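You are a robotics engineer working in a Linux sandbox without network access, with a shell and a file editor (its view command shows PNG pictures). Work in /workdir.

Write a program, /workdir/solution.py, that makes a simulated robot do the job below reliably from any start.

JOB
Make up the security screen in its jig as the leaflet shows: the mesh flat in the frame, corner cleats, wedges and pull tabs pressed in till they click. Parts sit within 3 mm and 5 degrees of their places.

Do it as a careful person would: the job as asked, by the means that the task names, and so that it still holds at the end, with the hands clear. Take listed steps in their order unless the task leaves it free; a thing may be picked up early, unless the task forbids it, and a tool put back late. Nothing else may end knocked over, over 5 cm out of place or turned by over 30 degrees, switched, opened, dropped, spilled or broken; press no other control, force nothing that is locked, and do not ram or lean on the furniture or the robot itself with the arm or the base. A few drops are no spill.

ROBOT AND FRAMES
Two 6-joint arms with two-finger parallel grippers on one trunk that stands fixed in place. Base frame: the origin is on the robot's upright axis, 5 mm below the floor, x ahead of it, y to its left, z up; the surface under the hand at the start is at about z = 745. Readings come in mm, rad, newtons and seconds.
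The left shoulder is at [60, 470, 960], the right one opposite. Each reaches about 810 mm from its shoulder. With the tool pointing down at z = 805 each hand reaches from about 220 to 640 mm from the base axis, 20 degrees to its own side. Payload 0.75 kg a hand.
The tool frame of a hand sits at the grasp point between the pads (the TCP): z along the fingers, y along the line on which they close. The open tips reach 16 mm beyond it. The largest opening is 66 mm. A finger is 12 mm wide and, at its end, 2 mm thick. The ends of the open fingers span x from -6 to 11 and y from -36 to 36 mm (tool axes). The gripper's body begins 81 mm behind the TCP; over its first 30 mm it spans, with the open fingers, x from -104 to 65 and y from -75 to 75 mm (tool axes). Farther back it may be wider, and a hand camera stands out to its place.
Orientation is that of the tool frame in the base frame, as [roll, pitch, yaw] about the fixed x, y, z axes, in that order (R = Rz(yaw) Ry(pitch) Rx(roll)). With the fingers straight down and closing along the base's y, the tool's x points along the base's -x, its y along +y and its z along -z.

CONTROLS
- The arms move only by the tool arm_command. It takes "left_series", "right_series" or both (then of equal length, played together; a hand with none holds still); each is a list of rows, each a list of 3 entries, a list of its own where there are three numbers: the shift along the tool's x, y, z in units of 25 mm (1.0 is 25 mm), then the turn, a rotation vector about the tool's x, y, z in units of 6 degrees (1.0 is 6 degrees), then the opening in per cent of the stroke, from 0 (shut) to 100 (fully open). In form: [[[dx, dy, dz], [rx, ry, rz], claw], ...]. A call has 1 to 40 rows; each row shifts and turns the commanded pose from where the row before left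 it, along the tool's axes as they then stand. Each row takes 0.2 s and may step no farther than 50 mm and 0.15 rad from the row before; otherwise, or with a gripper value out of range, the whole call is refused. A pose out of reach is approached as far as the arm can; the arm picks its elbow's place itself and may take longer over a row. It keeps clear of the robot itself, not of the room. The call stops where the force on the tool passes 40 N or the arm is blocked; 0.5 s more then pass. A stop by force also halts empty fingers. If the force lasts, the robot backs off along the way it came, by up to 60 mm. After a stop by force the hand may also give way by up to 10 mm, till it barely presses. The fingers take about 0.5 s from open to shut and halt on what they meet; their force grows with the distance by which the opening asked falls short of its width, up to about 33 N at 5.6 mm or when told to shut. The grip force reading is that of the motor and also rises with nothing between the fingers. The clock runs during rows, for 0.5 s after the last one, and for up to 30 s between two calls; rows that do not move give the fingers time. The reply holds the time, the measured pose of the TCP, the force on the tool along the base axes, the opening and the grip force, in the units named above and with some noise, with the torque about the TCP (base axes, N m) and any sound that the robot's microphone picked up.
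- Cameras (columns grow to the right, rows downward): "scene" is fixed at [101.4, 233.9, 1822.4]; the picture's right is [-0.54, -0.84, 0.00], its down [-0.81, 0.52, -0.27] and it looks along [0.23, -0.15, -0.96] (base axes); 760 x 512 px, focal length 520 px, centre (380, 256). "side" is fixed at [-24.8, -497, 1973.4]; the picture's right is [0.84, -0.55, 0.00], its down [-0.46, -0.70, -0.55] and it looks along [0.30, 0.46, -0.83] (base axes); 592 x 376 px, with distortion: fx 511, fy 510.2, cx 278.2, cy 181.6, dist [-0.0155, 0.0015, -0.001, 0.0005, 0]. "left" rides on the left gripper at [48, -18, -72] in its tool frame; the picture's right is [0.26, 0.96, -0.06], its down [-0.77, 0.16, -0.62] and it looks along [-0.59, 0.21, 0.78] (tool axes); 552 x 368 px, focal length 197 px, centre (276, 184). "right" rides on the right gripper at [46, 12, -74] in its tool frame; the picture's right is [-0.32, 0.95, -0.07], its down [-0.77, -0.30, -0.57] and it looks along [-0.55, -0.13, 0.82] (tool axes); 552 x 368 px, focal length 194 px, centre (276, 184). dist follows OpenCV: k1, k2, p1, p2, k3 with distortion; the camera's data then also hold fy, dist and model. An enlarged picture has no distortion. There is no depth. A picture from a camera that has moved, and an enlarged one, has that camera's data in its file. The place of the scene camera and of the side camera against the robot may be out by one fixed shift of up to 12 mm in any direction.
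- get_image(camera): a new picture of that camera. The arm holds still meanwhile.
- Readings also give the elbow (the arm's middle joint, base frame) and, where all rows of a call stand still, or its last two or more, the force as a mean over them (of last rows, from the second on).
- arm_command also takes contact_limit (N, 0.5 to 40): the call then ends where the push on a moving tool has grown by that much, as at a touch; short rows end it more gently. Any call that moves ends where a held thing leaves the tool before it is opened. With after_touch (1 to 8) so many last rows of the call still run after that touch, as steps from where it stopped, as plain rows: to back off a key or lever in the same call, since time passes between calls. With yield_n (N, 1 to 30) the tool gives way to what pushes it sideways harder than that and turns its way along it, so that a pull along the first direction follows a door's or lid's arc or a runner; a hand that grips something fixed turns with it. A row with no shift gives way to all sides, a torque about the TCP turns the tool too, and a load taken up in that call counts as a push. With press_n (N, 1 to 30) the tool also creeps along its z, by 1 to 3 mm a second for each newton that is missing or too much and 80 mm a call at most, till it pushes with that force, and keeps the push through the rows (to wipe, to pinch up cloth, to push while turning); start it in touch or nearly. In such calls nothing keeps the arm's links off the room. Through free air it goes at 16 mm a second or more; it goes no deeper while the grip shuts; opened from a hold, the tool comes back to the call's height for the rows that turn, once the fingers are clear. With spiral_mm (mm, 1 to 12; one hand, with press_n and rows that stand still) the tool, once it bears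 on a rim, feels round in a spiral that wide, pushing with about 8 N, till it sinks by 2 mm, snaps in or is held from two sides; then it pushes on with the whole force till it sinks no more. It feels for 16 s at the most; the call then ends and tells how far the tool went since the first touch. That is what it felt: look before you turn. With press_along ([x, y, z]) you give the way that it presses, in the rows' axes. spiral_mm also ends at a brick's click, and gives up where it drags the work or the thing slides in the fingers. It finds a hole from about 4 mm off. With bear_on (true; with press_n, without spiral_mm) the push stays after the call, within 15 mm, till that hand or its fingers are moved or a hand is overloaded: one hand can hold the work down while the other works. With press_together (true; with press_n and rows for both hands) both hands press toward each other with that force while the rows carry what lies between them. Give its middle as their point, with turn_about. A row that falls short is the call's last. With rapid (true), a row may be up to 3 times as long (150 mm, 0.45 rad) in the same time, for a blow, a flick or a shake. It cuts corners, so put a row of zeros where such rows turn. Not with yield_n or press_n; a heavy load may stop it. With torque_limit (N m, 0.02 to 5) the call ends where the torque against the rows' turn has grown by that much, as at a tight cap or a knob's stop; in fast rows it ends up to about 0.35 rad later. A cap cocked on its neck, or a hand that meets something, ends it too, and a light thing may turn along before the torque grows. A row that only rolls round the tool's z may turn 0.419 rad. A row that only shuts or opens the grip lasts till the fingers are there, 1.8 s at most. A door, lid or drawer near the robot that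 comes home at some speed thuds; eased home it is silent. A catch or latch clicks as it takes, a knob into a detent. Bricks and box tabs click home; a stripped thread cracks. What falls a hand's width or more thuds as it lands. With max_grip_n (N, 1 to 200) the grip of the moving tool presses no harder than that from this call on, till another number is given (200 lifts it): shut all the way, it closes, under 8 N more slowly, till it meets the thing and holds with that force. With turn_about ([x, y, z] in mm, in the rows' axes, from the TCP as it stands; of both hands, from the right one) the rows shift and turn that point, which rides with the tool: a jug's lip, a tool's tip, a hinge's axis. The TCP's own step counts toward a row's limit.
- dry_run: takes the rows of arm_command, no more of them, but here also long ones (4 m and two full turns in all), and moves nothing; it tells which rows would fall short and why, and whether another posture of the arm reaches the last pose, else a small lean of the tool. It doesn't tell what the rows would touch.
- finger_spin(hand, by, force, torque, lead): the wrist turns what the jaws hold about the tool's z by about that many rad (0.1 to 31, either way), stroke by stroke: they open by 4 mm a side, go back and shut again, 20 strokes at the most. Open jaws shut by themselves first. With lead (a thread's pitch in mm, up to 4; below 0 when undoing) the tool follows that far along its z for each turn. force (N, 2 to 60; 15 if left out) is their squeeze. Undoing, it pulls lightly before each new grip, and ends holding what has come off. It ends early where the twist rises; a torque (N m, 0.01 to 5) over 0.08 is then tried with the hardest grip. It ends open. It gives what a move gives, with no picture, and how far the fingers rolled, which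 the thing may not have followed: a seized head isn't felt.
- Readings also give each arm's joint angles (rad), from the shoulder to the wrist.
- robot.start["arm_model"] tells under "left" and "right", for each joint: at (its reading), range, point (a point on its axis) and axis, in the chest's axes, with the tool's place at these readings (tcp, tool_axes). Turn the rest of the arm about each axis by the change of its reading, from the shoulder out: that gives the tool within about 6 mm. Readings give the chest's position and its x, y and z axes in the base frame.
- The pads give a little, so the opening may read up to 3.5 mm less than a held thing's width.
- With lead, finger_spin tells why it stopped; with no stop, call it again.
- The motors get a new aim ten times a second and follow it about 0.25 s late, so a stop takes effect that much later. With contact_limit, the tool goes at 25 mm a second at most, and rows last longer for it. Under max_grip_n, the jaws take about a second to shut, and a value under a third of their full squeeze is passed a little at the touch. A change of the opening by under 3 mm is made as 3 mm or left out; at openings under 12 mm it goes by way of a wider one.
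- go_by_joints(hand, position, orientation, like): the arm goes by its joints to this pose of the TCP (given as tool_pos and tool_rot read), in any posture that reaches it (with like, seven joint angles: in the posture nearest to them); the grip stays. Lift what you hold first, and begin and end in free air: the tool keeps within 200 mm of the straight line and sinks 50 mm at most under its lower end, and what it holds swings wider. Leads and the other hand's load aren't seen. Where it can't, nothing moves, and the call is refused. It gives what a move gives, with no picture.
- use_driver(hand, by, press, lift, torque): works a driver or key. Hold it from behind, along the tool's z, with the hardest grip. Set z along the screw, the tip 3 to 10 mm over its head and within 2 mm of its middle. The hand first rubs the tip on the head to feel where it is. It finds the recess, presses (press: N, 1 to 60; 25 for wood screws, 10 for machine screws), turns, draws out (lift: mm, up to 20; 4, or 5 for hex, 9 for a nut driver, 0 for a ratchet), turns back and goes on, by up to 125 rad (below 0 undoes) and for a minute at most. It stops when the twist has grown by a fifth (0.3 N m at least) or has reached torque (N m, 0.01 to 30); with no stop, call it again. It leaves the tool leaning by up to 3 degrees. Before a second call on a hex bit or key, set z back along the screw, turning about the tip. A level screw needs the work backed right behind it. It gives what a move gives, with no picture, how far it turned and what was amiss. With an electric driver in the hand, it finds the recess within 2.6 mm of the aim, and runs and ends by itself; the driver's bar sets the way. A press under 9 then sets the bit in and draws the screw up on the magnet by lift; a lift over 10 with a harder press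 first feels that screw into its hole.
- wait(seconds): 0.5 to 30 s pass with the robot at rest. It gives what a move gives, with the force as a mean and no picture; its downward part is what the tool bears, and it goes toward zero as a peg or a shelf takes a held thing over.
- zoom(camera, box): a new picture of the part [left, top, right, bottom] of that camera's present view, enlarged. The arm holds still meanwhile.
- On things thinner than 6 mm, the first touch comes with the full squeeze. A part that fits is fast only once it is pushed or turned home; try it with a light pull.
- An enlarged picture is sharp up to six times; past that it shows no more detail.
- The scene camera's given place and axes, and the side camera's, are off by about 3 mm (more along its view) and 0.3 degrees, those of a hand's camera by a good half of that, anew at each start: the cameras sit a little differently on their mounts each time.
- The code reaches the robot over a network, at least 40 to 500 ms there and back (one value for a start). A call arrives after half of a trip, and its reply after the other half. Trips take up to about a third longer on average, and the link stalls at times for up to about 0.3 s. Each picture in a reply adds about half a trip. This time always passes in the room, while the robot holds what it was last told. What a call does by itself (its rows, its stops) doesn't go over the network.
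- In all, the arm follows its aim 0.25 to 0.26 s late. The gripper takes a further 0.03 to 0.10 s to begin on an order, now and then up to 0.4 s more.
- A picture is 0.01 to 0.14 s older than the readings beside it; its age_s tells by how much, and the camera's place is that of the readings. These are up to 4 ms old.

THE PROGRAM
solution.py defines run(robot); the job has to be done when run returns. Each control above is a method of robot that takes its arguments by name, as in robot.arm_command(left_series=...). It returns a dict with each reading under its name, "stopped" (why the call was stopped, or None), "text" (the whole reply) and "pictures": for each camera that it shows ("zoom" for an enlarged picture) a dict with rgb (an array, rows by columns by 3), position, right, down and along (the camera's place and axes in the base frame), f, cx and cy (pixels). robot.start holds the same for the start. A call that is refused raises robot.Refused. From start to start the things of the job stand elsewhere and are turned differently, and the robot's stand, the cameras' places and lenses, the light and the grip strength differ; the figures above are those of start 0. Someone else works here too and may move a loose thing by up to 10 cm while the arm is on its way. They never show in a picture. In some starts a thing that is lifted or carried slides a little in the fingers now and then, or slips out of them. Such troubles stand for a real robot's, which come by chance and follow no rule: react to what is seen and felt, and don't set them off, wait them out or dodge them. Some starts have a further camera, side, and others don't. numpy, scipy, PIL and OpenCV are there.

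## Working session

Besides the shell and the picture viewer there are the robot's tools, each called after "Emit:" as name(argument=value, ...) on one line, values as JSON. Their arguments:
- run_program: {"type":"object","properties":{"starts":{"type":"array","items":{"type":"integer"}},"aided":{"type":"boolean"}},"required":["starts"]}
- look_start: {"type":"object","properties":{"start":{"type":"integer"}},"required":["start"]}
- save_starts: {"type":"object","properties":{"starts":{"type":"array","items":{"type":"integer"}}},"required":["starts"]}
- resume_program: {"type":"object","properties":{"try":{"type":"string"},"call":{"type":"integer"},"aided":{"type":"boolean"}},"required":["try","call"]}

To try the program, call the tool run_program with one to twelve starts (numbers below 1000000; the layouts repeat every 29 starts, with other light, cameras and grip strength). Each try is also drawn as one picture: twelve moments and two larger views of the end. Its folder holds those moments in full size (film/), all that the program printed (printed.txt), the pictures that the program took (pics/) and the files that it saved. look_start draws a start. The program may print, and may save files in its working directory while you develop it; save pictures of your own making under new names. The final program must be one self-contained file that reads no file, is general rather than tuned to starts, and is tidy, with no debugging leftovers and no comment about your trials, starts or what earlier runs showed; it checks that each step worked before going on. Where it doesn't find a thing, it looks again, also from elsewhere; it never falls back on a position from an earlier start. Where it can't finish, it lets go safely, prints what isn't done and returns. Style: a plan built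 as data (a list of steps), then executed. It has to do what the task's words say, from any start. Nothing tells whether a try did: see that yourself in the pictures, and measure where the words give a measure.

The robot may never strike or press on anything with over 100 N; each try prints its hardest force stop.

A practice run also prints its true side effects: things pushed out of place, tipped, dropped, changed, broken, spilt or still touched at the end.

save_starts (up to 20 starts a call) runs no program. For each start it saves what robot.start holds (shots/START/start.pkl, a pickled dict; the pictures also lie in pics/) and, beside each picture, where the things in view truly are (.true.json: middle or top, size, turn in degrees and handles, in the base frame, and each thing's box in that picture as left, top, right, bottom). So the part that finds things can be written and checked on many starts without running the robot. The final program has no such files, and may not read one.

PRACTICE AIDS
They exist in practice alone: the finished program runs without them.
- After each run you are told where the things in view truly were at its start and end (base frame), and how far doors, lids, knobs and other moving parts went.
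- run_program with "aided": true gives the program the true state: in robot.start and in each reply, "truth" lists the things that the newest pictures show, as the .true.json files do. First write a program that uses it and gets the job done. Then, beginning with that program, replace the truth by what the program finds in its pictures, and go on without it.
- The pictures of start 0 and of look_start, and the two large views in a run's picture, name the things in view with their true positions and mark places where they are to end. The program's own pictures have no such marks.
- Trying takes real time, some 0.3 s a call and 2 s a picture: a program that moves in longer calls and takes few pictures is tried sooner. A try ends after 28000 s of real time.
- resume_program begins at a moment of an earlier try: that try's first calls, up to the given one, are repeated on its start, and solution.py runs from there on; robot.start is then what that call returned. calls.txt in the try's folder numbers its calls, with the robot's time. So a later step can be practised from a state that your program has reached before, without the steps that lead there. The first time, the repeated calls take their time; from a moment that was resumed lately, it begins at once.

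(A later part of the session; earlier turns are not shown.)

```bash
cd /workdir && cat src/d_bench.py
```

```text
# ---------------------------------------------------------------- what lies on the bench

# faces: the ways a part can lie, the usual ones first; tint: the weights of log colour that make it stand out.
Kind = namedtuple('Kind', 'name shape outline count symmetric tint faces rare_faces')
YELLOWISH, GREENISH, LIGHT, DIM = (1.0, 0.3, -0.9), (-1.3, 1.4, -0.25), (0.3, 0.3, 0.3), (-0.35, -0.2, -0.05)
TABLE_HEIGHT = 742.0
HALF_TURN = turn(np.pi * Z)


def rolled(*angles):
    return [turn(angle * DEG * X) for angle in angles]


def trapezium(length, width, mitre=0.0):
    x, y = length / 2, width / 2
    return np.array([(-x, -y), (x, -y), (x - mitre, y), (mitre - x, y), (-x, -y)])


def part_kinds(scale):
    """The kinds of loose things, the large ones first."""
    angle = np.array([(-24, -24), (24, -24), (24, -9), (-9, -9), (-9, 24), (-24, 24), (-24, -24)])
    flat, toppled, anyhow = (rolled(0), []), (rolled(0), rolled(180, 90)), (rolled(0, 49, 90, 180), [])
    rows = (('board', board_solids(), trapezium(140, 156), 1, True, YELLOWISH, *flat),
            ('mesh', mesh_solids(), trapezium(178, 118), 1, True, DIM, *flat),
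            ('long bar', bar_solids(FRAME_LONG, False), trapezium(239, 36, 36), 2, False, GREENISH, *toppled),
            ('short bar', bar_solids(FRAME_SHORT, True), trapezium(179, 36, 36), 2, False, GREENISH, *toppled),
            ('long wedge', wedge_solids(103.5, 92), trapezium(207, 16), 2, True, DIM, *anyhow),
            ('short wedge', wedge_solids(57, 56.4), trapezium(114, 16), 2, True, DIM, *anyhow),
            ('cleat', cleat_solids(), angle, 4, False, LIGHT, *toppled),
            ('tab', tab_solids(), trapezium(28, 28), 2, True, DIM, rolled(90, 0), []))
    return {name: Kind(name, Shape(solids, scale), outline * scale, *rest) for name, solids, outline, *rest in rows}


class Thing:
    """A loose thing, with the covariance of its pose about its middle."""

    def __init__(self, kind, pose, doubt):
        self.kind, self.pose, self.doubt = kind, pose, doubt
        self.clicked = self.seated = False

    @property
    def body(self):
        return Body(self.kind.shape, self.pose)

    @property
    def middle(self):
        return apply(self.pose, self.kind.shape.middle)


def corners_of(body):
    return apply(body.pose, body.shape.corners)


def lying(shape, face, x, y, yaw, floor):
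    """The pose of a shape that lies on the given face, with its middle above (x, y)."""
    pose = turn(yaw * Z) @ face @ shift(-shape.middle)
    return shift(x, y, floor - apply(pose, shape.corners)[:, 2].min()) @ pose


class Plan:
    """A picture as seen from straight above, for finding outlines."""
    STEP, CORNER, SIZE = 2.5, np.array([100.0, -800.0]), (340, 640)
    PLACES = np.moveaxis(np.indices(SIZE), 0, -1) * STEP + CORNER

    def __init__(self, view):
        self.view, self.height = view, TABLE_HEIGHT + 10
        pixels = view.project(np.dstack([self.PLACES, np.full(self.SIZE, self.height)]))[0]
        shown, outward = view.shows(pixels), (np.abs(self.PLACES - (450, 0)) / (150, 500)).max(2)
        self.tones = cv2.GaussianBlur(np.log(sample(view.rgb, pixels) + 20), (0, 0), 0.9)
        self.tones -= np.median(self.tones[shown & (outward < max(1, np.percentile(outward[shown], 10)))], axis=0)
        reach = np.min([np.linalg.norm(self.PLACES - point[:2], axis=2) for point in SHOULDERS.values()], 0)
        self.free = shown & (reach < 780) & (self.PLACES[..., 0] > 195) & (np.abs(self.PLACES[..., 1] - 30) < 660)
        self.ground = np.full(self.SIZE, -0.08, np.float32)

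    @classmethod
    def cells(cls, points):
        return np.round((points[..., :2] - cls.CORNER) / cls.STEP).astype(np.int32)

    @classmethod
    def area(cls, points):
        """The cells within the hull of the points."""
        mask = np.zeros(cls.SIZE, np.uint8)
        return cv2.fillConvexPoly(mask, cv2.convexHull(cls.cells(points)[:, ::-1]), 1).astype(bool)

    @classmethod
    def read(cls, grid, points):
        return grid[tuple(np.moveaxis(np.clip(cls.cells(points), 0, np.subtract(cls.SIZE, 1)), -1, 0))]

    def lifted(self, place, height):
        """Where a thing that shows at this place of the plan really is, if it is that high."""
        eye = self.view.pose[:3, 3]
        return eye[:2] + (place - eye[:2]) * (eye[2] - height) / (eye[2] - self.height)

    def shows_at(self, thing, place, yaw):
        """Whether an outline lies where the thing is known to be."""
        ways = 4 if thing.kind.name in ('tab', 'board') else 1 + thing.kind.symmetric
        swing = abs(wrap(ways * (heading(thing.pose) - yaw))) / ways * thing.kind.shape.radius
        gap = np.linalg.norm(self.lifted(place, thing.middle[2]) - thing.middle[:2])
        return max(gap, swing) < (15 if thing.kind.name in ('mesh', 'board') else 6)

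    def cover(self, body):
        """Rules out what the body hides."""
        eye, corners = self.view.pose[:3, 3], corners_of(body)
        stretch = (eye[2] - self.height) / np.maximum(eye[2] - corners[:, 2:], 20)
        self.free &= ~self.area(eye + (corners - eye) * stretch)

    def note(self, thing):
        """Takes in a thing that has been found.  Wedges lie on the board, which is a lighter ground than the table."""
        if thing.kind.name == 'board':
            self.ground[self.area(corners_of(thing.body))] = -0.4
        else:
            self.cover(thing.body)

    def outlines(self, corners, tint, count, yaws, where=True):
        """The best (score, place, yaw) at which a line through the corners shows, with the tint to its left."""
        slope = np.array(np.gradient(np.maximum(self.tones @ np.float32(tint), self.ground)))
        slope /= np.sqrt((slope ** 2).sum(0) + 0.02 ** 2)
        radius = np.linalg.norm(corners, axis=1).max()
        rim = int(radius / self.STEP) + 3
        slope = np.pad(slope, ((0, 0), (rim, rim), (rim, rim)))
        best, angles = np.zeros(self.SIZE, np.float32), np.zeros(self.SIZE)
        for yaw in np.arange(*yaws, 3.5 / radius):
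            turned, sides = np.asarray(corners) @ turn(yaw * Z)[:2, :2].T, []
            for a, b in zip(turned, turned[1:]):
                inward = np.float32(unit(b - a)[::-1] * (-1, 1))
                field = inward[0] * slope[0] + inward[1] * slope[1]
                points = np.linspace(a, b, 4 + int(np.linalg.norm(b - a) / 22))[1:-1] - inward
                cells = np.round(points / self.STEP).astype(int) + rim
                sides.append(sum(field[i:i + self.SIZE[0], j:j + self.SIZE[1]] for i, j in cells) / len(cells))
            score = 0.6 * sum(sides) / len(sides) + 0.4 * np.minimum.reduce(sides)
            angles[score > best] = yaw
            best = np.maximum(best, score)
        best, found = best * self.free * where, []
        for _ in range(count):
            cell = np.unravel_index(best.argmax(), self.SIZE)
            found.append((best[cell], self.PLACES[cell], angles[cell]))
            best[np.linalg.norm(self.PLACES - self.PLACES[cell], axis=2) < 15] = 0
        return found


class Bench:
    """The jig and the things around it, as the scene camera shows them."""

    def __init__(self, robot):
        self.robot = robot
        self.things, self.lost, self.vain_searches = [], [], Counter()
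        self.fixtures = {f'trunk {k}': Body(Shape([solid]), np.eye(4)) for k, solid in enumerate(trunk_solids())}
        self.overview = self.scale = self.kinds = self.footprints = None

    @property
    def jig(self):
        return self.fixtures['jig'].pose

    def bodies(self, *but):
        return [*self.fixtures.values(), *(thing.body for thing in self.things if thing not in but)]

    def of_kind(self, name):
        return [thing for thing in self.things if thing.kind.name == name]

    def loose(self, name):
        return [thing for thing in self.of_kind(name) if not thing.seated]

    def on_jig(self, point):
        return (np.abs(apply(inv(self.jig), point)) < self.fixtures['jig'].shape.high)[:2].all()

    def lose(self, thing):
        self.things.remove(thing)
        self.lost.append(thing)

    def prepared(self, view, kind, point):
        return view.woven(point) if kind.name == 'mesh' else view

    def look(self):
        self.overview = View(self.robot.get_image(camera='scene')['pictures']['scene'])
        return Plan(self.overview)

    def close_up(self, point, radius):
        view = self.overview
        pixel, depth = view.project(point)
        half = view.size * np.clip(view.focal * (radius + 15) / depth / view.size[1], 1 / 12, 1 / 2)
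        pixel = np.clip(pixel, half, view.size - half)
        box = np.clip(np.r_[pixel - half, pixel + half], 0, np.tile(view.size, 2))
        return View(self.robot.zoom(camera='scene', box=box.tolist())['pictures']['zoom'])

    def find_jig(self):
        """Finds the jig, whose apparent size gives the size of all parts, and the leaflet behind it."""
        plan, trials = self.look(), []
        for scale in (0.94, 0.98, 1.02, 1.06):
            trials.append((*plan.outlines(trapezium(280, 220) * scale, YELLOWISH, 1, (0, np.pi))[0], scale))
        _, place, yaw, scale = max(trials, key=lambda trial: trial[0])
        pose = shift(*place, TABLE_HEIGHT + PLATE * scale) @ turn((yaw - np.pi) * Z)
        view = self.close_up(pose[:3, 3], 185)
        eye = view.pose[:3, 3]
        for size in (5.0, 1.0):
            ray = np.r_[unit(pose[:3, 3] - eye), 0, 0, 0] * 5 * size
            doubt = doubt_of(size, (0.02, 0.02, 0.3 * size)) + np.outer(ray, ray)
            found = match([(view, [])], [Body(Shape(jig_solids(), scale), pose)], pose[:3, 3], doubt)
            pose = found.motion @ pose
            ratio = (eye[2] - TABLE_HEIGHT) / (eye[2] - pose[2, 3] + PLATE * scale)
            pose[:3, 3], scale = eye + ratio * (pose[:3, 3] - eye), scale * ratio
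        if found.share < 0.35:
            raise Trouble('the jig is not to be seen')
        self.scale, self.kinds = scale, part_kinds(scale)
        self.fixtures['jig'] = Body(Shape(jig_solids(), scale), pose)

        behind = (plan.PLACES - pose[:2, 3]) @ pose[:2, :2]
        where = (np.abs(behind[..., 0]) < 250) & (behind[..., 1] > 110) & (behind[..., 1] < 330)
        lower_edge = [(x, 0) for x in (-215, -100, 0, 100, 215)]
        score, place, yaw = plan.outlines(lower_edge, LIGHT, 1, (-120 * DEG, -60 * DEG), where)[0]
        if score > 0.2:
            self.fixtures['leaflet'] = Body(Shape(leaflet_solids()), shift(*place, TABLE_HEIGHT) @ turn(yaw * Z))

    def floor_under(self, points, *but):
        return heights_under(points, self.bodies(*but), TABLE_HEIGHT)

    def free_places(self, thing, face):
        """Poses in which the thing could lie firmly on the table or on the work, and how awkward they are."""
        shape, jig = thing.kind.shape, self.fixtures['jig']
        worktop, work, heights = Plan.area(self.footprints), Plan.area(corners_of(jig)), np.full(Plan.SIZE, TABLE_HEIGHT)
        heights[work] = self.floor_under(Plan.PLACES[work], thing)
        for body in self.bodies(thing, *(other for other in self.things if other.seated)):
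            if body is not jig:
                heights[Plan.area(corners_of(body))] = np.inf
        points = shape.points[np.argsort(shape.rank)[:60]]
        spread = apply(lying(shape, face, 0, 0, 0, 0), points)[:, :2]
        ends = np.c_[spread > 0.4 * spread.max(0), spread < 0.4 * spread.min(0)]
        found = []
        for level in (0, PLATE, PLATE + STOP_HEIGHT, PLATE + BAR_HEIGHT):
            floor = TABLE_HEIGHT + level * self.scale
            room = cv2.distanceTransform(np.uint8(heights < floor + 1), cv2.DIST_L2, 3) * Plan.STEP * worktop
            middles = Plan.PLACES[::6, ::6][((room > 10) & (work | (level == 0)))[::6, ::6]]
            poses = np.array([lying(shape, face, 0, 0, yaw * DEG, floor) for yaw in range(0, 360, 10)])
            poses = (np.array([shift(x, y, 0) for x, y in middles]).reshape(-1, 1, 4, 4) @ poses).reshape(-1, 4, 4)
            outline = points @ poses[:, :2, :3].transpose(0, 2, 1) + poses[:, None, :2, 3]
            least, borne = Plan.read(room, outline).min(1), Plan.read(heights, outline) > floor - 1
            costs = (np.linalg.norm(poses[:, :2, 3] - self.jig[:2, 3], axis=1) / 1500 + 0.5 * (level > 0)
                     + 2 * np.maximum(1 - least / 40, 0) ** 2 + 0.8 * (1 - borne.mean(1)))
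            firm = (least > 8) & (borne @ ends).all(1)
            found.append((poses[firm], costs[firm]))
        return (np.concatenate(column) for column in zip(*found))

    def support(self, kind, face, place, yaw):
        """The height of what a thing at this place would lie on, and whether it would lie level."""
        shape = kind.shape
        if kind.name == 'board':
            return TABLE_HEIGHT, True
        if kind.name == 'mesh' and 'rest' not in self.fixtures:
            return TABLE_HEIGHT + REST_HEIGHT, True
        floors = self.floor_under(apply(lying(shape, face, *place, yaw, 0), shape.points[shape.rank < 0.1]))
        low, floor = np.percentile(floors, (20, 75))
        for board in self.of_kind('board'):
            parallel = abs(wrap(4 * (yaw - heading(board.pose)))) < 4 * 8 * DEG
            on_it = np.abs(apply(inv(board.pose), np.r_[place, 0])[:2]).max() < 80 * self.scale
            if 'wedge' in kind.name and parallel and on_it and face[2, 2] > 0.99:
                return TABLE_HEIGHT + BOARD_FLOOR * self.scale, True
        return floor, floor - low < 1

    def examine(self, plan, kind, place, yaw, faces):
        """Takes a closer look at an outline; gives the share of edges that fit, and the thing."""
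        shape, trials, view = kind.shape, [], None
        for face in faces:
            floor, level = self.support(kind, face, place, yaw)
            lean = 1.0 if level else 4.0
            x, y = plan.lifted(place, floor + 0.7 * np.ptp(apply(face, shape.corners)[:, 2]))
            if not view:
                view = self.close_up([x, y, floor], shape.radius) if plan.view is self.overview else plan.view
                view = self.prepared(view, kind, [x, y, floor])
            ways = 4 if shape.radius < 45 or kind.name == 'board' else 2
            for way in range(ways // 2 if kind.symmetric and abs(face[2, 2]) > 0.99 else ways):
                pose = lying(shape, face, x, y, yaw + way * 2 * np.pi / ways, floor)
                axes = turn(heading(pose) * Z)
                roll = 4.0 if kind.name == 'tab' else 0.5 * lean ** 2
                slack = 9.0 if kind.name in ('mesh', 'board') else 4.0
                doubt = doubt_of((slack, slack, 0.2 * lean ** 2), (roll, 0.1 * lean ** 2, 220 / shape.radius), axes)
                found = match([(view, self.bodies())], [Body(shape, pose)], apply(pose, shape.middle), doubt)
                left = doubt_of((1.5 * lean, 1.5 * lean, lean), (2 * roll + 2, lean, 50 / shape.radius), axes)
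                usual = 0.15 * found.count * (face is kind.faces[0])
                trials.append((found.score + usual, found.share, Thing(kind, found.motion @ pose, left)))
            if level and floor > TABLE_HEIGHT + 1 and trials[0][1] > 0.6:
                break
        return max(trials, key=lambda trial: trial[0])[1:]

    def find(self, plan, kind, before):
        """Adds the things of this kind that the plan shows; those known from before need no closer look."""
        doubtful = []
        for thing in self.of_kind(kind.name):
            plan.note(thing)
        wanted = kind.count - len(self.of_kind(kind.name))
        yaws = (0, np.pi * (2 - kind.symmetric))
        for score, place, yaw in plan.outlines(kind.outline, kind.tint, 14, yaws) if wanted else []:
            if not wanted or score < 0.4 or not plan.read(plan.free, place):
                continue
            same = [thing for thing in before if thing.kind is kind and plan.shows_at(thing, place, yaw)]
            share, thing = (1, same[0]) if same else self.examine(plan, kind, place, yaw, kind.faces)
            if share < 0.45 and score > 0.7 and kind.rare_faces:
                share, thing = self.examine(plan, kind, place, yaw, kind.faces + kind.rare_faces)
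            misled = sum(other.kind is kind and np.linalg.norm(other.middle - thing.middle) < 10 for other in self.lost)
            merit = score + 2 * share - 0.2 * misled
            if merit > 1.1 if kind.name == 'board' else merit > 2.0 and score > 0.7 and not misled:
                self.things.append(thing)
                wanted -= 1
                plan.note(thing)
            elif merit > 1.8 - 0.15 * self.vain_searches[kind.name]:
                doubtful.append((merit, place, thing))
        for _, place, thing in sorted(doubtful, key=lambda row: -row[0]):
            if wanted and plan.read(plan.free, place):
                self.things.append(thing)
                plan.note(thing)
                wanted -= 1

    def mesh_on_frame(self, margin=0.0):
        """The pose of the mesh against the frame, taken to lie half sunk into its recess; None if it isn't there."""
        shape, pose = self.kinds['mesh'].shape, self.jig @ shift((BAR_LEDGE + BAR_HEIGHT) / 2 * self.scale * Z)
        view = self.close_up(pose[:3, 3], shape.radius + margin)
        pose, share = match_weave(view, Body(shape, pose))
        frame = [thing.body for thing in self.things if thing.seated]
        if share < 0.55 or not frame:
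            return None
        sights = [(view, [Body(shape, pose), self.fixtures['jig']])]
        return inv(match(sights, frame, self.jig[:3, 3], doubt_of((1.5, 1.5, 0.01), (0.01, 0.01, 0.5))).motion) @ pose

    def survey(self):
        """Finds all loose things anew, but for those on the jig, which the hands have seen better."""
        plan, before = self.look(), self.things
        self.things = [thing for thing in before if self.on_jig(thing.middle)]
        if 'leaflet' in self.fixtures:
            plan.cover(self.fixtures['leaflet'])
        if self.lost and self.lost[-1].kind.name == 'mesh' and not self.of_kind('mesh'):
            pose = self.mesh_on_frame()
            self.things += [Thing(self.kinds['mesh'], pose, doubt_of(2, 1))] * (pose is not None)
        for kind in self.kinds.values():
            self.find(plan, kind, before)
        for board in set(self.of_kind('board')) - set(before):
            self.things.remove(board)
            self.things.append(self.examine(plan, board.kind, board.middle[:2], heading(board.pose), rolled(0))[1])
        for mesh in self.of_kind('mesh'):
            under = shift(*mesh.middle[:2], TABLE_HEIGHT) @ turn(heading(mesh.pose) * Z)
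            self.fixtures.setdefault('rest', Body(Shape(rest_solids()), under))
        if self.footprints is None:
            self.footprints = np.vstack([corners_of(self.fixtures['jig']), *(corners_of(t.body) for t in self.things)])
```

```bash
cd /workdir && cat src/e_kin.py src/f_arm.py
```

```text
# ---------------------------------------------------------------- kinematics

UPPER_ARM, CRANK, FOREARM, HAND = 305.85, 0.196, 300.0, 199.75
JOINT_LOW = np.array([-2.9, -1.7, 0.25, -2.9, 0.2, -2.9])
JOINT_HIGH = np.array([2.9, 1.168, 2.64, 2.9, 2.09, 2.9])
DOWN = np.diag([-1.0, 1, -1, 1])
PLINTH_CORNER = (160, 590, 819)
HAND_BALLS = np.array([(x, side * y, z, radius) for side in SIDES
                       for x, y, z, radius in ((4, 35, -86, 62), (-103, 19, -117, 35), (1, 38, -41, 49))])


def chain(side, joints):
    """The tool pose, and the twist about the tool's origin that each joint makes."""
    pose, origins, axes = shift(SHOULDERS[side]), [], []
    angles = joints + np.array([0, CRANK, -CRANK, 0, 0, 0])
    for angle, axis, length in zip(angles, (Z, Y, Y, Z, Y, Z), (0, UPPER_ARM, FOREARM, 0, 0, HAND)):
        origins.append(pose[:3, 3])
        axes.append(pose[:3, :3] @ axis)
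        pose = pose @ turn(angle * axis) @ shift(length * Z)
    return pose, np.c_[np.cross(axes, pose[:3, 3] - origins), axes].T


def joints_of(side, poses):
    """The joint angles for one or many tool poses; the elbow is straight where they are out of reach."""
    wrist = poses[..., :3, 3] - HAND * poses[..., :3, 2] - SHOULDERS[side]
    x, y, z = np.moveaxis(wrist, -1, 0)
    cosine = (x * x + y * y + z * z - UPPER_ARM ** 2 - FOREARM ** 2) / (2 * UPPER_ARM * FOREARM)
    waist, bend = np.arctan2(y, x), np.arccos(np.clip(cosine, -1, 1))
    lean = np.arctan2(np.hypot(x, y), z) - np.arctan2(FOREARM * np.sin(bend), UPPER_ARM + FOREARM * np.cos(bend))
    forearm = Rotation.from_euler('ZY', np.stack([waist, lean + bend], -1)).as_matrix()
    hand = np.swapaxes(forearm, -1, -2) @ poses[..., :3, :3]
    return np.stack([waist, lean - CRANK, bend + CRANK, np.arctan2(hand[..., 1, 2], hand[..., 0, 2]),
                     np.arccos(np.clip(hand[..., 2, 2], -1, 1)), np.arctan2(hand[..., 2, 1], -hand[..., 2, 0])], -1)


def plinth_room(side, joints):
    """How far the hand is from where the robot would hold it back from its plinth, for many sets of joint angles."""
    waist, shoulder, elbow = joints.T[:3]
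    upper, fore = (Rotation.from_euler('ZY', np.c_[waist, shoulder + bend]) for bend in (CRANK, elbow))
    wrist = SHOULDERS[side] + upper.apply(UPPER_ARM * Z) + fore.apply(FOREARM * Z)
    hand = fore.as_matrix() @ Rotation.from_euler('ZYZ', joints[:, 3:]).as_matrix()
    centres = wrist[:, None] + (HAND_BALLS[:, :3] + HAND * Z) @ hand.transpose(0, 2, 1)
    return (np.linalg.norm(np.maximum(np.abs(centres) - PLINTH_CORNER, 0), axis=2) - HAND_BALLS[:, 3]).min(1)


class Calibration:
    """Where the tool and its camera truly are for given joint readings; it learns from each picture."""
    OFFSETS, SAG, BASE, SCALE, CAMERA = slice(0, 6), slice(6, 10), slice(10, 16), 16, slice(17, 23)
    DOUBTS = np.r_[0.012, 0.012, 0.012, 0.04, 0.04, 0.05, 0.005, 0.005, 0.012, 0.005,
                   [8.0] * 3, [0.005] * 3, 0.006, [1.6] * 3, [0.003] * 3]
    ANCHOR = np.array([480.0, 0.0, 760.0])

    def __init__(self, side, mount):
        self.side, self.mount = side, mount
        self.values, self.covariance = np.zeros_like(self.DOUBTS), np.diag(self.DOUBTS ** 2)
        self.last_place = self.ANCHOR

    def errors(self, joints, values):
        """True joint angles less their readings."""
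        _, shoulder, elbow, roll, pitch, _ = np.moveaxis(joints, -1, 0)
        fore = np.sin(shoulder + elbow)
        loads = (np.sin(shoulder + CRANK), fore, -fore * np.sin(roll) * np.sin(pitch),
                 fore * np.cos(roll) * np.cos(pitch) + np.cos(shoulder + elbow) * np.sin(pitch))
        errors = np.zeros_like(joints) + values[self.OFFSETS]
        errors[..., 1:5] += np.stack(loads, -1) * values[self.SAG]
        return errors

    def base(self, values):
        return twisted(np.eye(4), values[self.BASE], self.ANCHOR)

    def in_world(self, pose, values):
        return self.base(values) @ shift((pose[:3, 3] - self.ANCHOR) * values[self.SCALE]) @ pose

    def tool(self, joints):
        return self.in_world(chain(self.side, joints + self.errors(joints, self.values))[0], self.values)

    def camera_in_tool(self, values):
        return twisted(self.mount, values[self.CAMERA])

    def camera(self, joints, values):
        tool = chain(self.side, joints + self.errors(joints, values))[0]
        return self.in_world(tool @ self.camera_in_tool(values), values)

    def joints(self, poses):
        """The readings at which the tool truly has these poses."""
        poses = inv(self.base(self.values)) @ poses
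        poses[..., :3, 3] = self.ANCHOR + (poses[..., :3, 3] - self.ANCHOR) / (1 + self.values[self.SCALE])
        true = joints_of(self.side, poses)
        return true - self.errors(true - self.values[self.OFFSETS], self.values)

    def rates(self, camera, pivot):
        """The twist of a camera pose, given as a function of the values, for a change of each value."""
        pose, steps = camera(self.values), np.diag(self.DOUBTS * 0.01)
        return np.array([twist_between(pose, camera(self.values + step), pivot) / step.sum() for step in steps]).T

    def wander(self, place):
        """The scene camera's map is not quite true to scale, so it holds less well far from the last look."""
        self.covariance[self.BASE, self.BASE] += doubt_of(0.003 * np.linalg.norm(place - self.last_place), 0)
        self.last_place = place

    def learn(self, view, camera, pivot, landmarks, others, play=doubt_of(0.25, 0.08), least=0.45):
        """Corrects the values and the view's pose by where the landmarks show, given the play that they have.

        The match that is returned holds the motion that remains for the landmarks; it is None if they don't show.
        """
        rates = self.rates(camera, pivot)
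        doubt = 2 * rates @ self.covariance @ rates.T + play + doubt_of(0.7, 0.25)
        before = view.pose = camera(self.values)
        found = match([(view, others)], landmarks, pivot, doubt)
        if found.share < least or found.count < 15:
            return None
        seen = -twist_between(np.eye(4), found.motion, pivot)
        damping = np.linalg.inv(np.eye(6) + 0.2 * found.information @ play) * 0.2
        pull = damping @ (found.information + np.linalg.inv(doubt)) @ seen
        self.covariance = np.linalg.inv(np.linalg.inv(self.covariance) + rates.T @ damping @ found.information @ rates)
        self.values = self.values + self.covariance @ rates.T @ pull
        view.pose = camera(self.values)
        return found._replace(motion=view.pose @ inv(before) @ found.motion)


# ---------------------------------------------------------------- moving an arm

def stride(first, second):
    """The length of a step between two tool poses; a turn counts like the arc of a 330 mm lever."""
    twist = twist_between(first, second)
    return max(np.linalg.norm(twist[:3]), 330 * np.linalg.norm(twist[3:]))


class Arm:
    """One arm with its gripper and camera.  Poses are the tool's true ones, on the scene camera's map.

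    Friction makes each joint trail its command by a lag that depends on the way it last moved; the lags are
    learnt as the arm goes and added to the commands.  The joints are springs, so a force is a further offset.
    """
    STROKE, READING_SIGNS = 65.9, {'left': (-1, 1, 1, -1, 1, -1), 'right': 1}
    FAST, BRISK, SLOW = 36.0, 15.0, 5.0
    HOOK = np.array([14, 26, 24, 24, 24, 26]) / 1000
    LAG_LIMIT = np.array([25, 55, 55, 60, 45, 35]) / 1000
    STIFFNESS = np.array([100, 260, 200, 25, 100, 18]) * 1000.0

    def __init__(self, robot, side):
        self.robot, self.side = robot, side
        self.joints = self.width = None
        self.clicks, self.knocks, self.adrift = 0, 0, True
        self.note(robot.start)
        self.aim, self.opening = chain(side, self.joints)[0], self.STROKE
        self.calibration = Calibration(side, inv(self.aim) @ View(robot.start['pictures'][side]).told)
        self.lags = np.array([[-5, -30, -13, -2, -3, -5], [5, -5, -2, 2, 3, 5]]) / 1000
        self.ways = np.zeros(6)
        self.load = self.load_in_tool = self.load_width = None

    def note(self, reply):
        """Takes in the readings; gives the reason if the robot stopped."""
        pose = shift(reply[f'{self.side}_tool_pos'])
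        pose[:3, :3] = Rotation.from_euler('xyz', reply[f'{self.side}_tool_rot']).as_matrix()
        self.joints, self.width = joints_of(self.side, pose), reply[f'{self.side}_grip_width']
        self.clicks += bool(re.search('heard.*(snap|click)', reply['text']))
        self.adrift |= 'out of reach' in reply['text']
        return reply['stopped']

    @property
    def pose(self):
        return self.calibration.tool(self.joints)

    @property
    def tip(self):
        return apply(self.pose, TIP)

    @property
    def fingers(self):
        return Body(finger_shape(round(2 * self.width) / 2), self.pose)

    def joints_for(self, pose):
        return np.clip(self.calibration.joints(pose), JOINT_LOW, JOINT_HIGH)

    def give(self, force):
        """The offsets of the joints' commands that make the fingertips push with this force."""
        pose, rates = chain(self.side, self.joints)
        return rates.T @ np.r_[force, np.cross(pose[:3, :3] @ TIP, force)] / self.STIFFNESS

    def lose_aim(self):
        self.aim, self.adrift = chain(self.side, self.joints + self.lags.mean(0))[0], True

    def anchor(self):
        """Restates the commanded pose, which a stop leaves unknown.  The tool has to be in free air."""
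        if self.adrift:
            self.lose_aim()
            angles = Rotation.from_matrix(self.aim[:3, :3]).as_euler('xyz')
            posture = np.insert(self.joints * self.READING_SIGNS[self.side], 2, 0)
            with contextlib.suppress(self.robot.Refused):
                self.adrift = bool(self.note(self.robot.go_by_joints(
                    hand=self.side, position=self.aim[:3, 3].tolist(), orientation=angles.tolist(), like=posture.tolist())))

    def send(self, aims, touching=False):
        """Commands these poses in turn; tells whether all went through.  Only an intended touch may stop them."""
        rows, claw = [], float(np.clip(100 * self.opening / self.STROKE, 0, 100))
        for aim in aims:
            count = int(stride(self.aim, aim) / 48) + 1
            for step in [twist_between(self.aim, aim) / count] * count:
                row, self.aim = inv(self.aim) @ twisted(self.aim, step), twisted(self.aim, step)
                rows.append([(row[:3, 3] / 25).tolist(), (rotvec(row) / (6 * DEG)).tolist(), claw])
        for first in range(0, len(rows), 40):
            stop = self.note(self.robot.arm_command(**{f'{self.side}_series': rows[first:first + 40]})) or ''
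            if stop:
                self.lose_aim()
            if self.load and ('left the tool' in stop or self.width < max(self.load_width - 4, 0.3)):
                thing, self.load = self.load, None
                raise Lost(thing, 'slipped out of the fingers')
            if stop and not touching:
                self.knocks += 1
                raise Trouble(f'the {self.side} arm was {stop.split(";")[0]}')
            if stop:
                return False
        return True

    def follow(self, *legs, force=np.zeros(3), touching=False):
        """Goes straight in joint space along legs of (joints, mm a row)."""
        start, aims, give = self.joints, [], self.give(force)
        for end, pace in legs:
            poses = [chain(self.side, joints)[0] for joints in np.linspace(start, end, 5)]
            count = max(1, round(4 * max(map(stride, poses, poses[1:])) / pace))
            for joints in np.linspace(start, end, count + 1)[1:]:
                self.ways = np.clip(self.ways + (end - start) / count / 0.0015, -1, 1)
                lag = self.lags.mean(0) + self.ways * (self.lags[1] - self.lags[0]) / 2
                aims.append(chain(self.side, joints + lag + give)[0])
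            start = end
        return self.send(aims, touching)

    def arrive(self, pose, legs=()):
        """Comes down on the pose through free air with every joint on the move, and learns the lags from it."""
        goal = self.joints_for(pose)
        back = self.joints_for(shift(14 * Z) @ pose) - goal
        rising = (back < 0.004).astype(int)
        hook = goal + (1 - 2 * rising) * np.maximum(np.abs(back), self.HOOK)
        self.anchor()
        self.follow(*legs, (hook, self.BRISK), (hook, self.BRISK), (goal, 9.0))
        miss = goal - self.joints
        if np.abs(miss).max() > 0.08:
            self.lose_aim()
            self.knocks += 1
            raise Trouble(f'the {self.side} arm did not get where it was sent')
        if not self.adrift:
            change = np.clip(miss, -0.015, 0.015) * np.where(rising == [[0], [1]], 0.6, 0.2)
            self.lags = np.clip(self.lags + change, -self.LAG_LIMIT, self.LAG_LIMIT)
            self.adrift = (np.abs(self.lags) == self.LAG_LIMIT).any()

    def settle(self, pose, points, tolerance):
        """Repeats the arrival until these points of the tool frame lie within the tolerance, which widens."""
        for attempt in range(16):
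            if (apart(self.pose, pose, points) < np.multiply(tolerance, 1.14 ** attempt)).all():
                return
            self.arrive(pose)
        raise Trouble(f'the {self.side} arm does not come to rest where it should')

    def glide(self, step, pace=SLOW):
        """Shifts the tool in a straight line; it may touch things on the way."""
        count = int(np.linalg.norm(step) / 25) + 1
        legs = [(self.joints_for(shift(step * (k + 1) / count) @ self.pose), pace) for k in range(count)]
        return self.follow(*legs, touching=True)

    def sink(self, depth):
        """Lowers the fingertips by this much, or till they bear lightly on something."""
        height = self.tip[2] - depth
        going = self.glide(-depth * Z)
        for _ in range(2):
            if going and self.tip[2] > height + 1.0:
                going = self.send([shift(max(height - self.tip[2], -2.5) * Z) @ self.aim], touching=True)

    def press(self, most):
        """Bears down ever harder, up to about this force or till something clicks, and lets off again."""
        start, give, clicks, tip = joints_of(self.side, self.aim), self.give(-Z), self.clicks, self.tip
        for force in np.linspace(0, most, int(np.ceil(most / 6)) + 1)[1:]:
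            if not self.send([chain(self.side, start + (force - less) * give)[0] for less in (2.5, 0)], touching=True):
                return self.clicks > clicks
            if self.clicks > clicks or np.linalg.norm(self.tip - tip) > 9:
                break
        self.send([chain(self.side, start + share * force * give)[0] for share in (0.6, 0.3, 0)], touching=True)
        return self.clicks > clicks

    def drag(self, pose, load):
        """Takes the tool to the pose with the fingertips bearing on something, pulling as much as friction asks."""
        goal, pull = apply(pose, TIP), np.zeros(3)
        way = unit((goal - self.tip) * (1, 1, 0))
        for _ in range(10 + int(np.linalg.norm(goal - self.tip) / 8)):
            tip, left = self.tip, twist_between(self.pose, pose, self.tip) * (1, 1, 0, 1, 1, 1)
            step = left * min(1, 15 / max(np.linalg.norm(left[:3]), 1))
            joints = self.joints_for(twisted(self.pose, step, tip))
            if not self.follow((joints, self.SLOW), force=pull - load * Z, touching=True):
                return
            short = (tip + step[:3] - self.tip) * (1, 1, 0)
            pull += unit(short) * min(0.5 + 0.2 * np.linalg.norm(short), 1.5)
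            if (goal - self.tip) @ way < 0.4 or np.linalg.norm(pull) > 1.3 * load or abs(goal - self.tip)[2] > 9:
                break
        self.follow((self.joints, self.SLOW), force=-load * Z, touching=True)

    def grip(self, opening):
        self.opening = opening
        self.send([self.aim] * 2)

    def sweep(self, poses, openings):
        for pose, self.opening in zip(poses, openings):
            self.follow((self.joints_for(pose), 9.0))

    def picture(self):
        view = View(self.robot.get_image(camera=self.side)['pictures'][self.side])
        self.joints = joints_of(self.side, view.told @ inv(self.calibration.mount))
        view.pose = self.camera(self.calibration.values)
        self.calibration.wander(self.pose[:3, 3])
        return view

    def camera(self, values):
        return self.calibration.camera(self.joints, values)

    def learn_fingers(self, view):
        """Finds the camera's place on the gripper from how it sees the fingers."""
        tips, roots = (Body(finger_shape(self.width, FINGER_SECTIONS[k:k + 2]), np.eye(4)) for k in (0, 1))
        self.calibration.learn(view, self.calibration.camera_in_tool, TIP, [tips], [roots], doubt_of(0.5, 0.2))
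```

```bash
cd /workdir && cat src/g_plan.py
```

```text
# ---------------------------------------------------------------- choosing grips, ways and resting places

# pose: of the tool in the part's frame; opening: before the fingers shut; depth: of the fingertips below the top;
# steeper: how much steeper than usual the hand stays on the mesh, to keep clear of things behind it.
Grip = namedtuple('Grip', 'pose width opening depth cost steeper', defaults=(0.0,))
Hold = namedtuple('Hold', 'cost arm grip pose')
Move = namedtuple('Move', 'cost arm thing grip goal manner')
LEANS = (0, 10, -10, 20, -20, 28, -28, 35, -35, 41, -41, 46, -46, 50, -50)
RELEASE_ROOM, RELAY_COST = 7.0, 2.0
BITE, STEEP, SLOPE = 14.0, 40 * DEG, 17 * DEG
GAPES = (28.0, 23.0, 18.0, 13.0)


def pinches(spots, width, depth, rolls=(0,), yaw=0.0, leans=LEANS, room=11.0, spare=0.0):
    """Grips across a part; a spot is the point between the fingertips, at their least height, with its cost."""
    grips = []
    for (*spot, cost), lean, roll, flip in itertools.product(spots, leans, rolls, (0, np.pi)):
        rise = max(width / 2 * np.sin(abs(roll) * DEG), spare) + 5 * np.sin(abs(lean) * DEG)
        pose = (shift(spot + rise * Z) @ turn(yaw * Z) @ turn(roll * DEG * X) @ turn(lean * DEG * Y)
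                @ turn(flip * Z) @ DOWN @ shift(-TIP))
        camera_low = max(0, -pose[2, 0])
        grips.append(Grip(pose, width, width + room, depth,
                          cost + (lean / 45) ** 2 + 2 * camera_low ** 2 + abs(roll) / 6))
    return grips


def spots_along(offsets, y, z, lever):
    return [(way * x, y, z, (x / lever) ** 2) for x in offsets for way in SIDES[:1 + bool(x)]]


@functools.lru_cache(maxsize=None)
def upright_grips(name, scale):
    """The grips on a part that stands as it does in the screen."""
    if 'bar' in name:
        offsets = scale * np.array((0, 20, 38, 52, 64, 75) if 'long' in name else (0, 14, 30, 46))
        return pinches(spots_along(offsets, BAR_WIDTH / 2 * scale, 2.0, 42), BAR_WIDTH * scale, 12 * scale,
                       (0, 6, -6, 11, -11, 15, -15))
    rolls = (0, 7, -7, 14, -14)
    if 'wedge' in name:
        offsets = scale * np.array((0, 25, 50, 70, 90) if 'long' in name else (0, 22, 45))
        return pinches(spots_along(offsets, 0, 6.8 * scale, 70), 16 * scale, 8 * scale, rolls, spare=2.0)
    if name == 'cleat':
        spots = [(x * scale, 7.75 * scale, 7.6 * scale, ((x - 22) / 25) ** 2) for x in (25, 33, 41)]
        return [grip for legs, yaw in ((spots, 0), ([(y, x, z, cost) for x, y, z, cost in spots], np.pi / 2))
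                for grip in pinches(legs, 15 * scale, 8 * scale, rolls, yaw, spare=2.0)]
    return [grip for width, yaw, cost in ((7, 0, 0), (26, np.pi / 2, 0.3))
            for grip in pinches([(0, 0, 16 * scale, cost)], width * scale, 13 * scale, rolls, yaw)]


def toppled_grips(kind, pose, scale):
    """For a part that lies on another face: that face, grips to carry it, grips to roll it on, and how far to."""
    roll = np.arctan2(pose[2, 1], pose[2, 2]) / DEG
    if kind.name == 'tab':
        faces, spots = (90, 0), [(0, -4.7 * scale, 1.5, 0)]
        sets = [pinches(spots, 26 * scale, 13 * scale, yaw=np.pi / 2, leans=leans, room=14)
                for leans in ((0, 15, -15, -30), (-33, -38, -42, -46))]
    elif 'wedge' in kind.name:
        # The faces before and after, the width, and the tool's roll for rolling on.
        *faces, width, tilt = min(((49, 0, 17, 35), (90, 64, 15, 12), (180, 100, 16, 35)), key=lambda r: abs(r[0] - roll))
        spots = spots_along(scale * np.array((0, 25, 45)), 0, 1.8, 70)
        sets = [pinches(spots, width * scale, 15 * scale, (0, 8, -8)),
                pinches(spots, width * scale, 15 * scale, (tilt,), leans=LEANS[:5], room=7)]
    else:
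        faces, sets = (roll, 0), [[], []]
    before, after = rolled(*faces)
    frame = inv(lying(kind.shape, before, 0, 0, 0, 0))
    return before, *([grip._replace(pose=frame @ grip.pose) for grip in grips] for grips in sets), after


def top_spots(kind):
    """Where the fingertips may press on a part, with the costs."""
    x, y, z = kind.shape.high
    if kind.name == 'cleat':
        return [(x * a, y * b, z, 0) for a, b in ((0.18, 0.18), (0.6, 0.16), (0.16, 0.6))]
    if kind.name == 'mesh':
        return [(a, b, z, (a * a + b * b) / 50 ** 2) for a in (0, 25, -25, 50, -50) for b in (0, 20, -20)]
    offsets = [0] if kind.name == 'tab' else x * np.array((0, 0.35, 0.7))
    return spots_along(offsets, kind.shape.middle[1], z, 70)


def touches(spots, opening=0.0):
    """Ways to set the lowest corners of the fingertips down on the spots."""
    grips = [grip for yaw in range(0, 180, 20) for grip in pinches(spots, 0.0, 0.0, yaw=yaw * DEG, room=opening)]
    return [grip._replace(pose=shift(5 * np.sign(grip.pose[2, 0].round(3)) * grip.pose[:3, 0] * (1, 1, 0)) @ grip.pose)
            for grip in grips]


def sheet_grips(shape):
    """Grips on the faces of the mesh, where it juts out farthest from its rest."""
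    (x, y, z), grips = shape.high, []
    spots = [(x, y * share, 180) for share in (0, 0.4, -0.4, 0.8, -0.8)] + [(x * way, y, 270) for way in (0.85, -0.85)]
    for (*spot, inward), swing, flip, way in itertools.product(spots, (0, 18, -18, 35, -35, 50, -50), SIDES, (0, np.pi)):
        pose = (turn(way * Z) @ shift(*spot, z / 2) @ turn((inward + swing) * DEG * Z) @ turn(np.pi / 2 * Y)
                @ turn(flip * np.pi / 2 * Z) @ shift(BITE * Z - TIP))
        if (np.abs(apply(pose, TIP)[:2]) < (x - 7, y - 7)).all():
            cost = (inv(pose)[0, 3] / 60) ** 2 + (swing / 70) ** 2
            grips += [Grip(pose, z, GAPES[0] + 16, 0.0, cost + steeper / 12, steeper * DEG) for steeper in (0, 7, 14, 21)]
    return grips


def sheet_path(body, grip, in_frame):
    """Tool poses from outside a lying sheet's edge to where the lower finger has tilted the sheet into the grip.

    The gripper is too broad to lie level this near the table, so it starts steeply and flattens as the edge rises.
    """
    flat = body.pose @ grip.pose
    edge, way = apply(flat, TIP - BITE * Z), unit(flat[:3, 2] * (1, 1, 0))
    beyond, axis = (corners_of(body) - edge) @ way, np.cross(Z, way)
    lever, lift, slope, slant = ((beyond.max(), 13.0, SLOPE + grip.steeper, 0.0) if in_frame
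                                 else (beyond.mean() + 45, 0.0, SLOPE, grip.steeper))
    path = [shift((1 - share) * lift * Z) @ turn(share * slope * axis, edge + lever * way)
            @ turn(((1 - share) * (STEEP + grip.steeper / 2) + share * slant) * axis, edge)
            @ shift((gape - grip.width) / 2 * Z) @ flat for share, gape in zip(np.linspace(0, 1, len(GAPES)), GAPES)]
    return [shift(-28 * way) @ path[0], *path]


def strain(arm, poses):
    """How awkward these tool poses are for the arm; infinite out of its reach, or with the gripper on the table."""
    joints = arm.calibration.joints(poses)
    room = np.ones((*joints.shape[:-1], 7))
    room[..., :6] = np.minimum(joints - JOINT_LOW, JOINT_HIGH - joints) / (0.4, 0.17, 0.45, 1.4, 0.25, 0.6)
    room[..., 6] = (poses[..., 2, :3] @ GRIPPER.corners.T).min(-1) + poses[..., 2, 3] > TABLE_HEIGHT + 6
    near = (room > 0.1).all(-1) & (poses[..., 0, 3] < 420)
    if near.any():
        room[near, 6] = (plinth_room(arm.side, joints[near]) - 3) / 20
    room = np.clip(room, 0.1, 1)
    return np.where((room > 0.1).all(-1), ((1 - room) ** 2 * (0.8 + 0.4 / room)).sum(-1), np.inf)


def hand_fits(pose, opening, obstacles):
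    """Whether the fingers and the gripper keep clear of the table and the obstacles."""
    parts = ((Body(GRIPPER, pose), 6.0), (Body(finger_shape(round(opening)), pose), -1.0))
    return (all(corners_of(body)[:, 2].min() > TABLE_HEIGHT + least for body, least in parts)
            and all(gap(body, obstacles, 8.0) > least for body, least in parts))


def alike(kind, pose):
    """The poses that look the same as this one."""
    return [pose, pose @ HALF_TURN][:1 + kind.symmetric]


def cheapest(options):
    return min(filter(None, options), key=lambda option: option.cost, default=None)


def holds(arms, poses, grips, obstacles, room=1.0):
    """Yields the ways to hold a thing that has one of the poses, best first, with this much more opening."""
    found, table = [], np.array([grip.pose for grip in grips])
    for arm, pose in itertools.product(arms, poses) if grips else ():
        found += [Hold(cost + grip.cost, arm, grip, pose) for cost, grip in zip(strain(arm, pose @ table), grips)]
    for hold in sorted(found, key=lambda hold: hold.cost)[:400]:
        if hold.cost < np.inf and hand_fits(hold.pose @ hold.grip.pose, hold.grip.opening + room, obstacles):
            yield hold


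def direct(bench, arm, thing, grips, seat):
    """The best move with which the arm takes the thing straight to its seat."""
    obstacles = bench.bodies(thing)
    costs = strain(arm, thing.pose @ np.array([grip.pose for grip in grips]))
    grips = [grip._replace(cost=grip.cost + cost / 2) for grip, cost in zip(grips, costs) if cost < np.inf]
    return next((Move(cost, arm, thing, grip, goal, 'seat')
                 for cost, _, grip, goal in holds([arm], alike(thing.kind, seat), grips, obstacles, -4.0)
                 if hand_fits(thing.pose @ grip.pose, grip.opening + 1, obstacles)), None)


def relay(bench, arms, thing, grips, face, later):
    """The best move that lays the thing down on the face, such that one of the later holds can take it there."""
    obstacles = bench.bodies(thing)
    first = list(itertools.islice(holds(arms, [thing.pose], grips, obstacles), 240))
    first = first[:20] + first[20::5]
    places, crowding = bench.free_places(thing, face) if first and later else ([], [])
    if not len(places):
        return None
    costs = [np.array([hold.cost + strain(hold.arm, places @ hold.grip.pose) / 2 for hold in group])
             for group in (first, later)]
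    bounds, best = crowding + costs[0].min(0) + costs[1].min(0), None

    def fitting(group, column, place):
        order = [k for k in np.argsort(column)[:8] if column[k] < np.inf]
        return next(((column[k], group[k]) for k in order
                     if hand_fits(place @ group[k].grip.pose, group[k].grip.opening + 3, obstacles)), (np.inf, None))

    for k in np.argsort(bounds)[:600]:
        if bounds[k] + RELAY_COST + 0.2 > (best.cost if best else 1e9):
            break
        (cost, hold), (more, _) = (fitting(group, table[:, k], places[k]) for group, table in zip((first, later), costs))
        cost += more + crowding[k] + RELAY_COST
        if cost < (best.cost if best else np.inf):
            best = Move(cost, hold.arm, thing, hold.grip, places[k], 'relay')
    return best


def put_aside(bench, move):
    """A move that ends this one by laying its thing down wherever that is easy."""
    _, arm, thing, grip, *_ = move
    face = min(thing.kind.faces, key=lambda face: np.linalg.norm((face - arm.pose @ arm.load_in_tool)[2, :3]))
    places, crowding = bench.free_places(thing, face)
    costs = crowding + strain(arm, places @ inv(arm.load_in_tool)) if len(places) else []
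    for k in np.argsort(costs)[:300]:
        if costs[k] < np.inf and hand_fits(places[k] @ inv(arm.load_in_tool), grip.opening, bench.bodies(thing)):
            return move._replace(goal=places[k])
    raise Trouble(f'there is no room for the {thing.kind.name}')


def haul(bench, arms, thing, grips):
    """The best move that drags the thing by its top to where it is easier to take."""
    obstacles, shape = bench.bodies(thing), thing.kind.shape
    hold = next(holds(arms, [thing.pose], touches(top_spots(thing.kind)), obstacles), None)
    fixed = bench.bodies(*(other for other in bench.things if not other.seated and other.kind.name not in ('board', 'mesh')))
    moves = []
    for angle in range(0, 360, 30) if hold else ():
        way, cost = turn(angle * DEG * Z)[:3, 0], hold.cost + 2 * RELAY_COST
        for length in range(15, 100, 15):
            goal = shift(length * way) @ thing.pose
            if gap(Body(shape, shift(3 * Z) @ goal), fixed) < 2 or strain(hold.arm, goal @ hold.grip.pose) == np.inf:
                break
            cost += 0.1 + 4 * (gap(Body(shape, shift(3 * Z) @ goal), obstacles) < 2)
            if length % 30 == 0:
                later = next(holds([hold.arm], [goal], grips[::3], obstacles, 5.0), None)
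                far = 15 + np.linalg.norm((goal[:3, 3] - SHOULDERS[hold.arm.side])[:2]) / 30
                moves.append(Move(cost + (later.cost if later else far), hold.arm, thing, hold.grip, goal, 'haul'))
    return cheapest(moves)


def part_move(bench, arms, things, seat, shunned):
    """The best move that takes one of the things to the seat, or nearer to that; None if there is none."""
    def wary(grips):
        return [grip._replace(cost=grip.cost + sum(stride(grip.pose, bad) < 90 for bad in shunned)) for grip in grips]

    def options(thing):
        """Yields the thing's moves, the more roundabout ones later."""
        if thing.pose[2, 2] > 0.85:
            yield cheapest(direct(bench, arm, thing, grips, seat) for arm in arms)
            yield relay(bench, arms, thing, grips, np.eye(4), seating)
            yield haul(bench, arms, thing, grips)
            return
        thing.pose = max(alike(kind, thing.pose), key=lambda pose: pose[2, 1])
        face, carrying, rolling, next_face = toppled_grips(kind, thing.pose, bench.scale)
        last_roll = rolling and next_face[2, 2] > 0.9
        yield cheapest(direct(bench, arm, thing, wary(rolling), seat) for arm in arms if last_roll)
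        yield relay(bench, arms, thing, wary(rolling), next_face, seating if last_roll else rolling_on(next_face))
        yield None if moves else relay(bench, arms, thing, wary(carrying), face, rolling_on(face))

    def rolling_on(pose):
        """The holds that roll a thing on after it has been let go in this pose and has sunk onto a face."""
        face, _, rolling, _ = toppled_grips(kind, pose, bench.scale)
        return [Hold(grip.cost + RELAY_COST, arm, grip._replace(pose=inv(pose) @ face @ grip.pose), None)
                for arm in arms for grip in rolling]

    kind, moves = things[0].kind, []
    grips = wary(upright_grips(kind.name, bench.scale))
    seating = list(itertools.islice(holds(arms, alike(kind, seat), grips, bench.bodies(*things), -4.0), 120))
    seating = seating[:20] + seating[20::5]
    for detours, found in enumerate(zip(*map(options, things)), 1):
        moves += filter(None, found)
        if moves and seating and cheapest(moves).cost < seating[0].cost + detours * (RELAY_COST + 0.8):
            break
    return cheapest(moves)


def sheet_move(bench, arms, things, seat, shunned):
    """The best move that takes the mesh to its seat; None if there is none."""
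    (thing,), found = things, []
    shape = thing.kind.shape
    for grip, goal in itertools.product(sheet_grips(shape), alike(thing.kind, seat)):
        paths = np.array([sheet_path(thing.body, grip, False), sheet_path(Body(shape, goal), grip, True)])
        cost = grip.cost + sum(stride(grip.pose, bad) < 90 for bad in shunned)
        found += [(Move(cost + strain(arm, paths.reshape(-1, 4, 4)).max(), arm, thing, grip, goal, 'spread'), paths)
                  for arm in arms]
    for move, paths in sorted(found, key=lambda pair: pair[0].cost):
        if move.cost < np.inf and all(hand_fits(pose, opening, bench.bodies(thing))
                                      for path, opening in zip(paths, (move.grip.opening, GAPES[0])) for pose in path):
            return move
    return None


def attitude(move):
    """The goal of the load, tilted as little as the arm's reach asks for, given how it now sits in the fingers."""
    _, arm, thing, grip, goal, _ = move
    tip, corners = apply(goal @ inv(arm.load_in_tool), TIP), apply(goal, thing.kind.shape.corners)
    angles, axes = np.linspace(-2.5, 2.5, 15) ** 3 * DEG, turn(heading(goal) * Z)[:3, :2]
    tilts = np.array([turn(axes @ pair, tip) for pair in itertools.product(angles, angles)])
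    tilts = tilts[strain(arm, tilts @ goal @ inv(arm.load_in_tool)) < strain(arm, goal @ grip.pose) + 2]
    if not len(tilts):
        raise Trouble(f'the arm cannot get the {thing.kind.name} there as it is held')
    tilt = min(tilts, key=lambda tilt: np.ptp((apply(tilt, corners) - corners)[:, 2]))
    return shift((corners - apply(tilt, corners))[:, 2].max() * Z) @ tilt @ goal


def viewpoint(arm, point, height):
    """A tool pose this high above the point from which the hand's camera sees it."""
    x, y = (point - SHOULDERS[arm.side])[:2]
    out = np.clip(np.hypot(x, y) + 20, 250, 600)
    return (shift(*SHOULDERS[arm.side][:2], point[2] + height) @ turn(np.arctan2(y, x) * Z) @ shift(out * X)
            @ turn(-max(out - 520, 0) / 400 * Y) @ DOWN)


def route(arm, goal, obstacles):
    """The lowest way through the air to above the goal, as legs for the arm."""
    carried = [Body(GRIPPER, np.eye(4)), Body(finger_shape(round(max(arm.width, arm.opening))), np.eye(4))]
    carried += [Body(arm.load.kind.shape, arm.load_in_tool)] if arm.load else []

    def lowest(pose):
        return min(apply(pose, corners_of(body))[:, 2].min() for body in carried) - TABLE_HEIGHT

    def room(pose):
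        return min(lowest(pose) - 15, *(gap(Body(shape, pose @ place), obstacles) for shape, place in carried))

    trials = []
    for drawn_in, height in itertools.product((0, 0.25, 0.5), (55, 85, 130)):
        up, over = (arm.joints_for(shift(max(height - lowest(pose), 0) * Z) @ pose) for pose in (arm.pose, goal))
        middle = np.clip((up + over) / 2 + drawn_in * np.array([0, -0.6, 1, 0, -0.4, 0]), JOINT_LOW, JOINT_HIGH)
        samples = np.vstack([np.linspace(up, middle, 8), np.linspace(middle, over, 8)[1:]])
        rooms = [plinth_room(arm.side, samples).min() + 10, *(room(arm.calibration.tool(joints)) for joints in samples)]
        trials.append((min(rooms), up, middle, over))
        if trials[-1][0] > 15:
            break
    _, up, middle, over = max(trials, key=lambda trial: trial[0])
    return [(up, Arm.BRISK), (middle, Arm.FAST), (over, Arm.FAST)]
```

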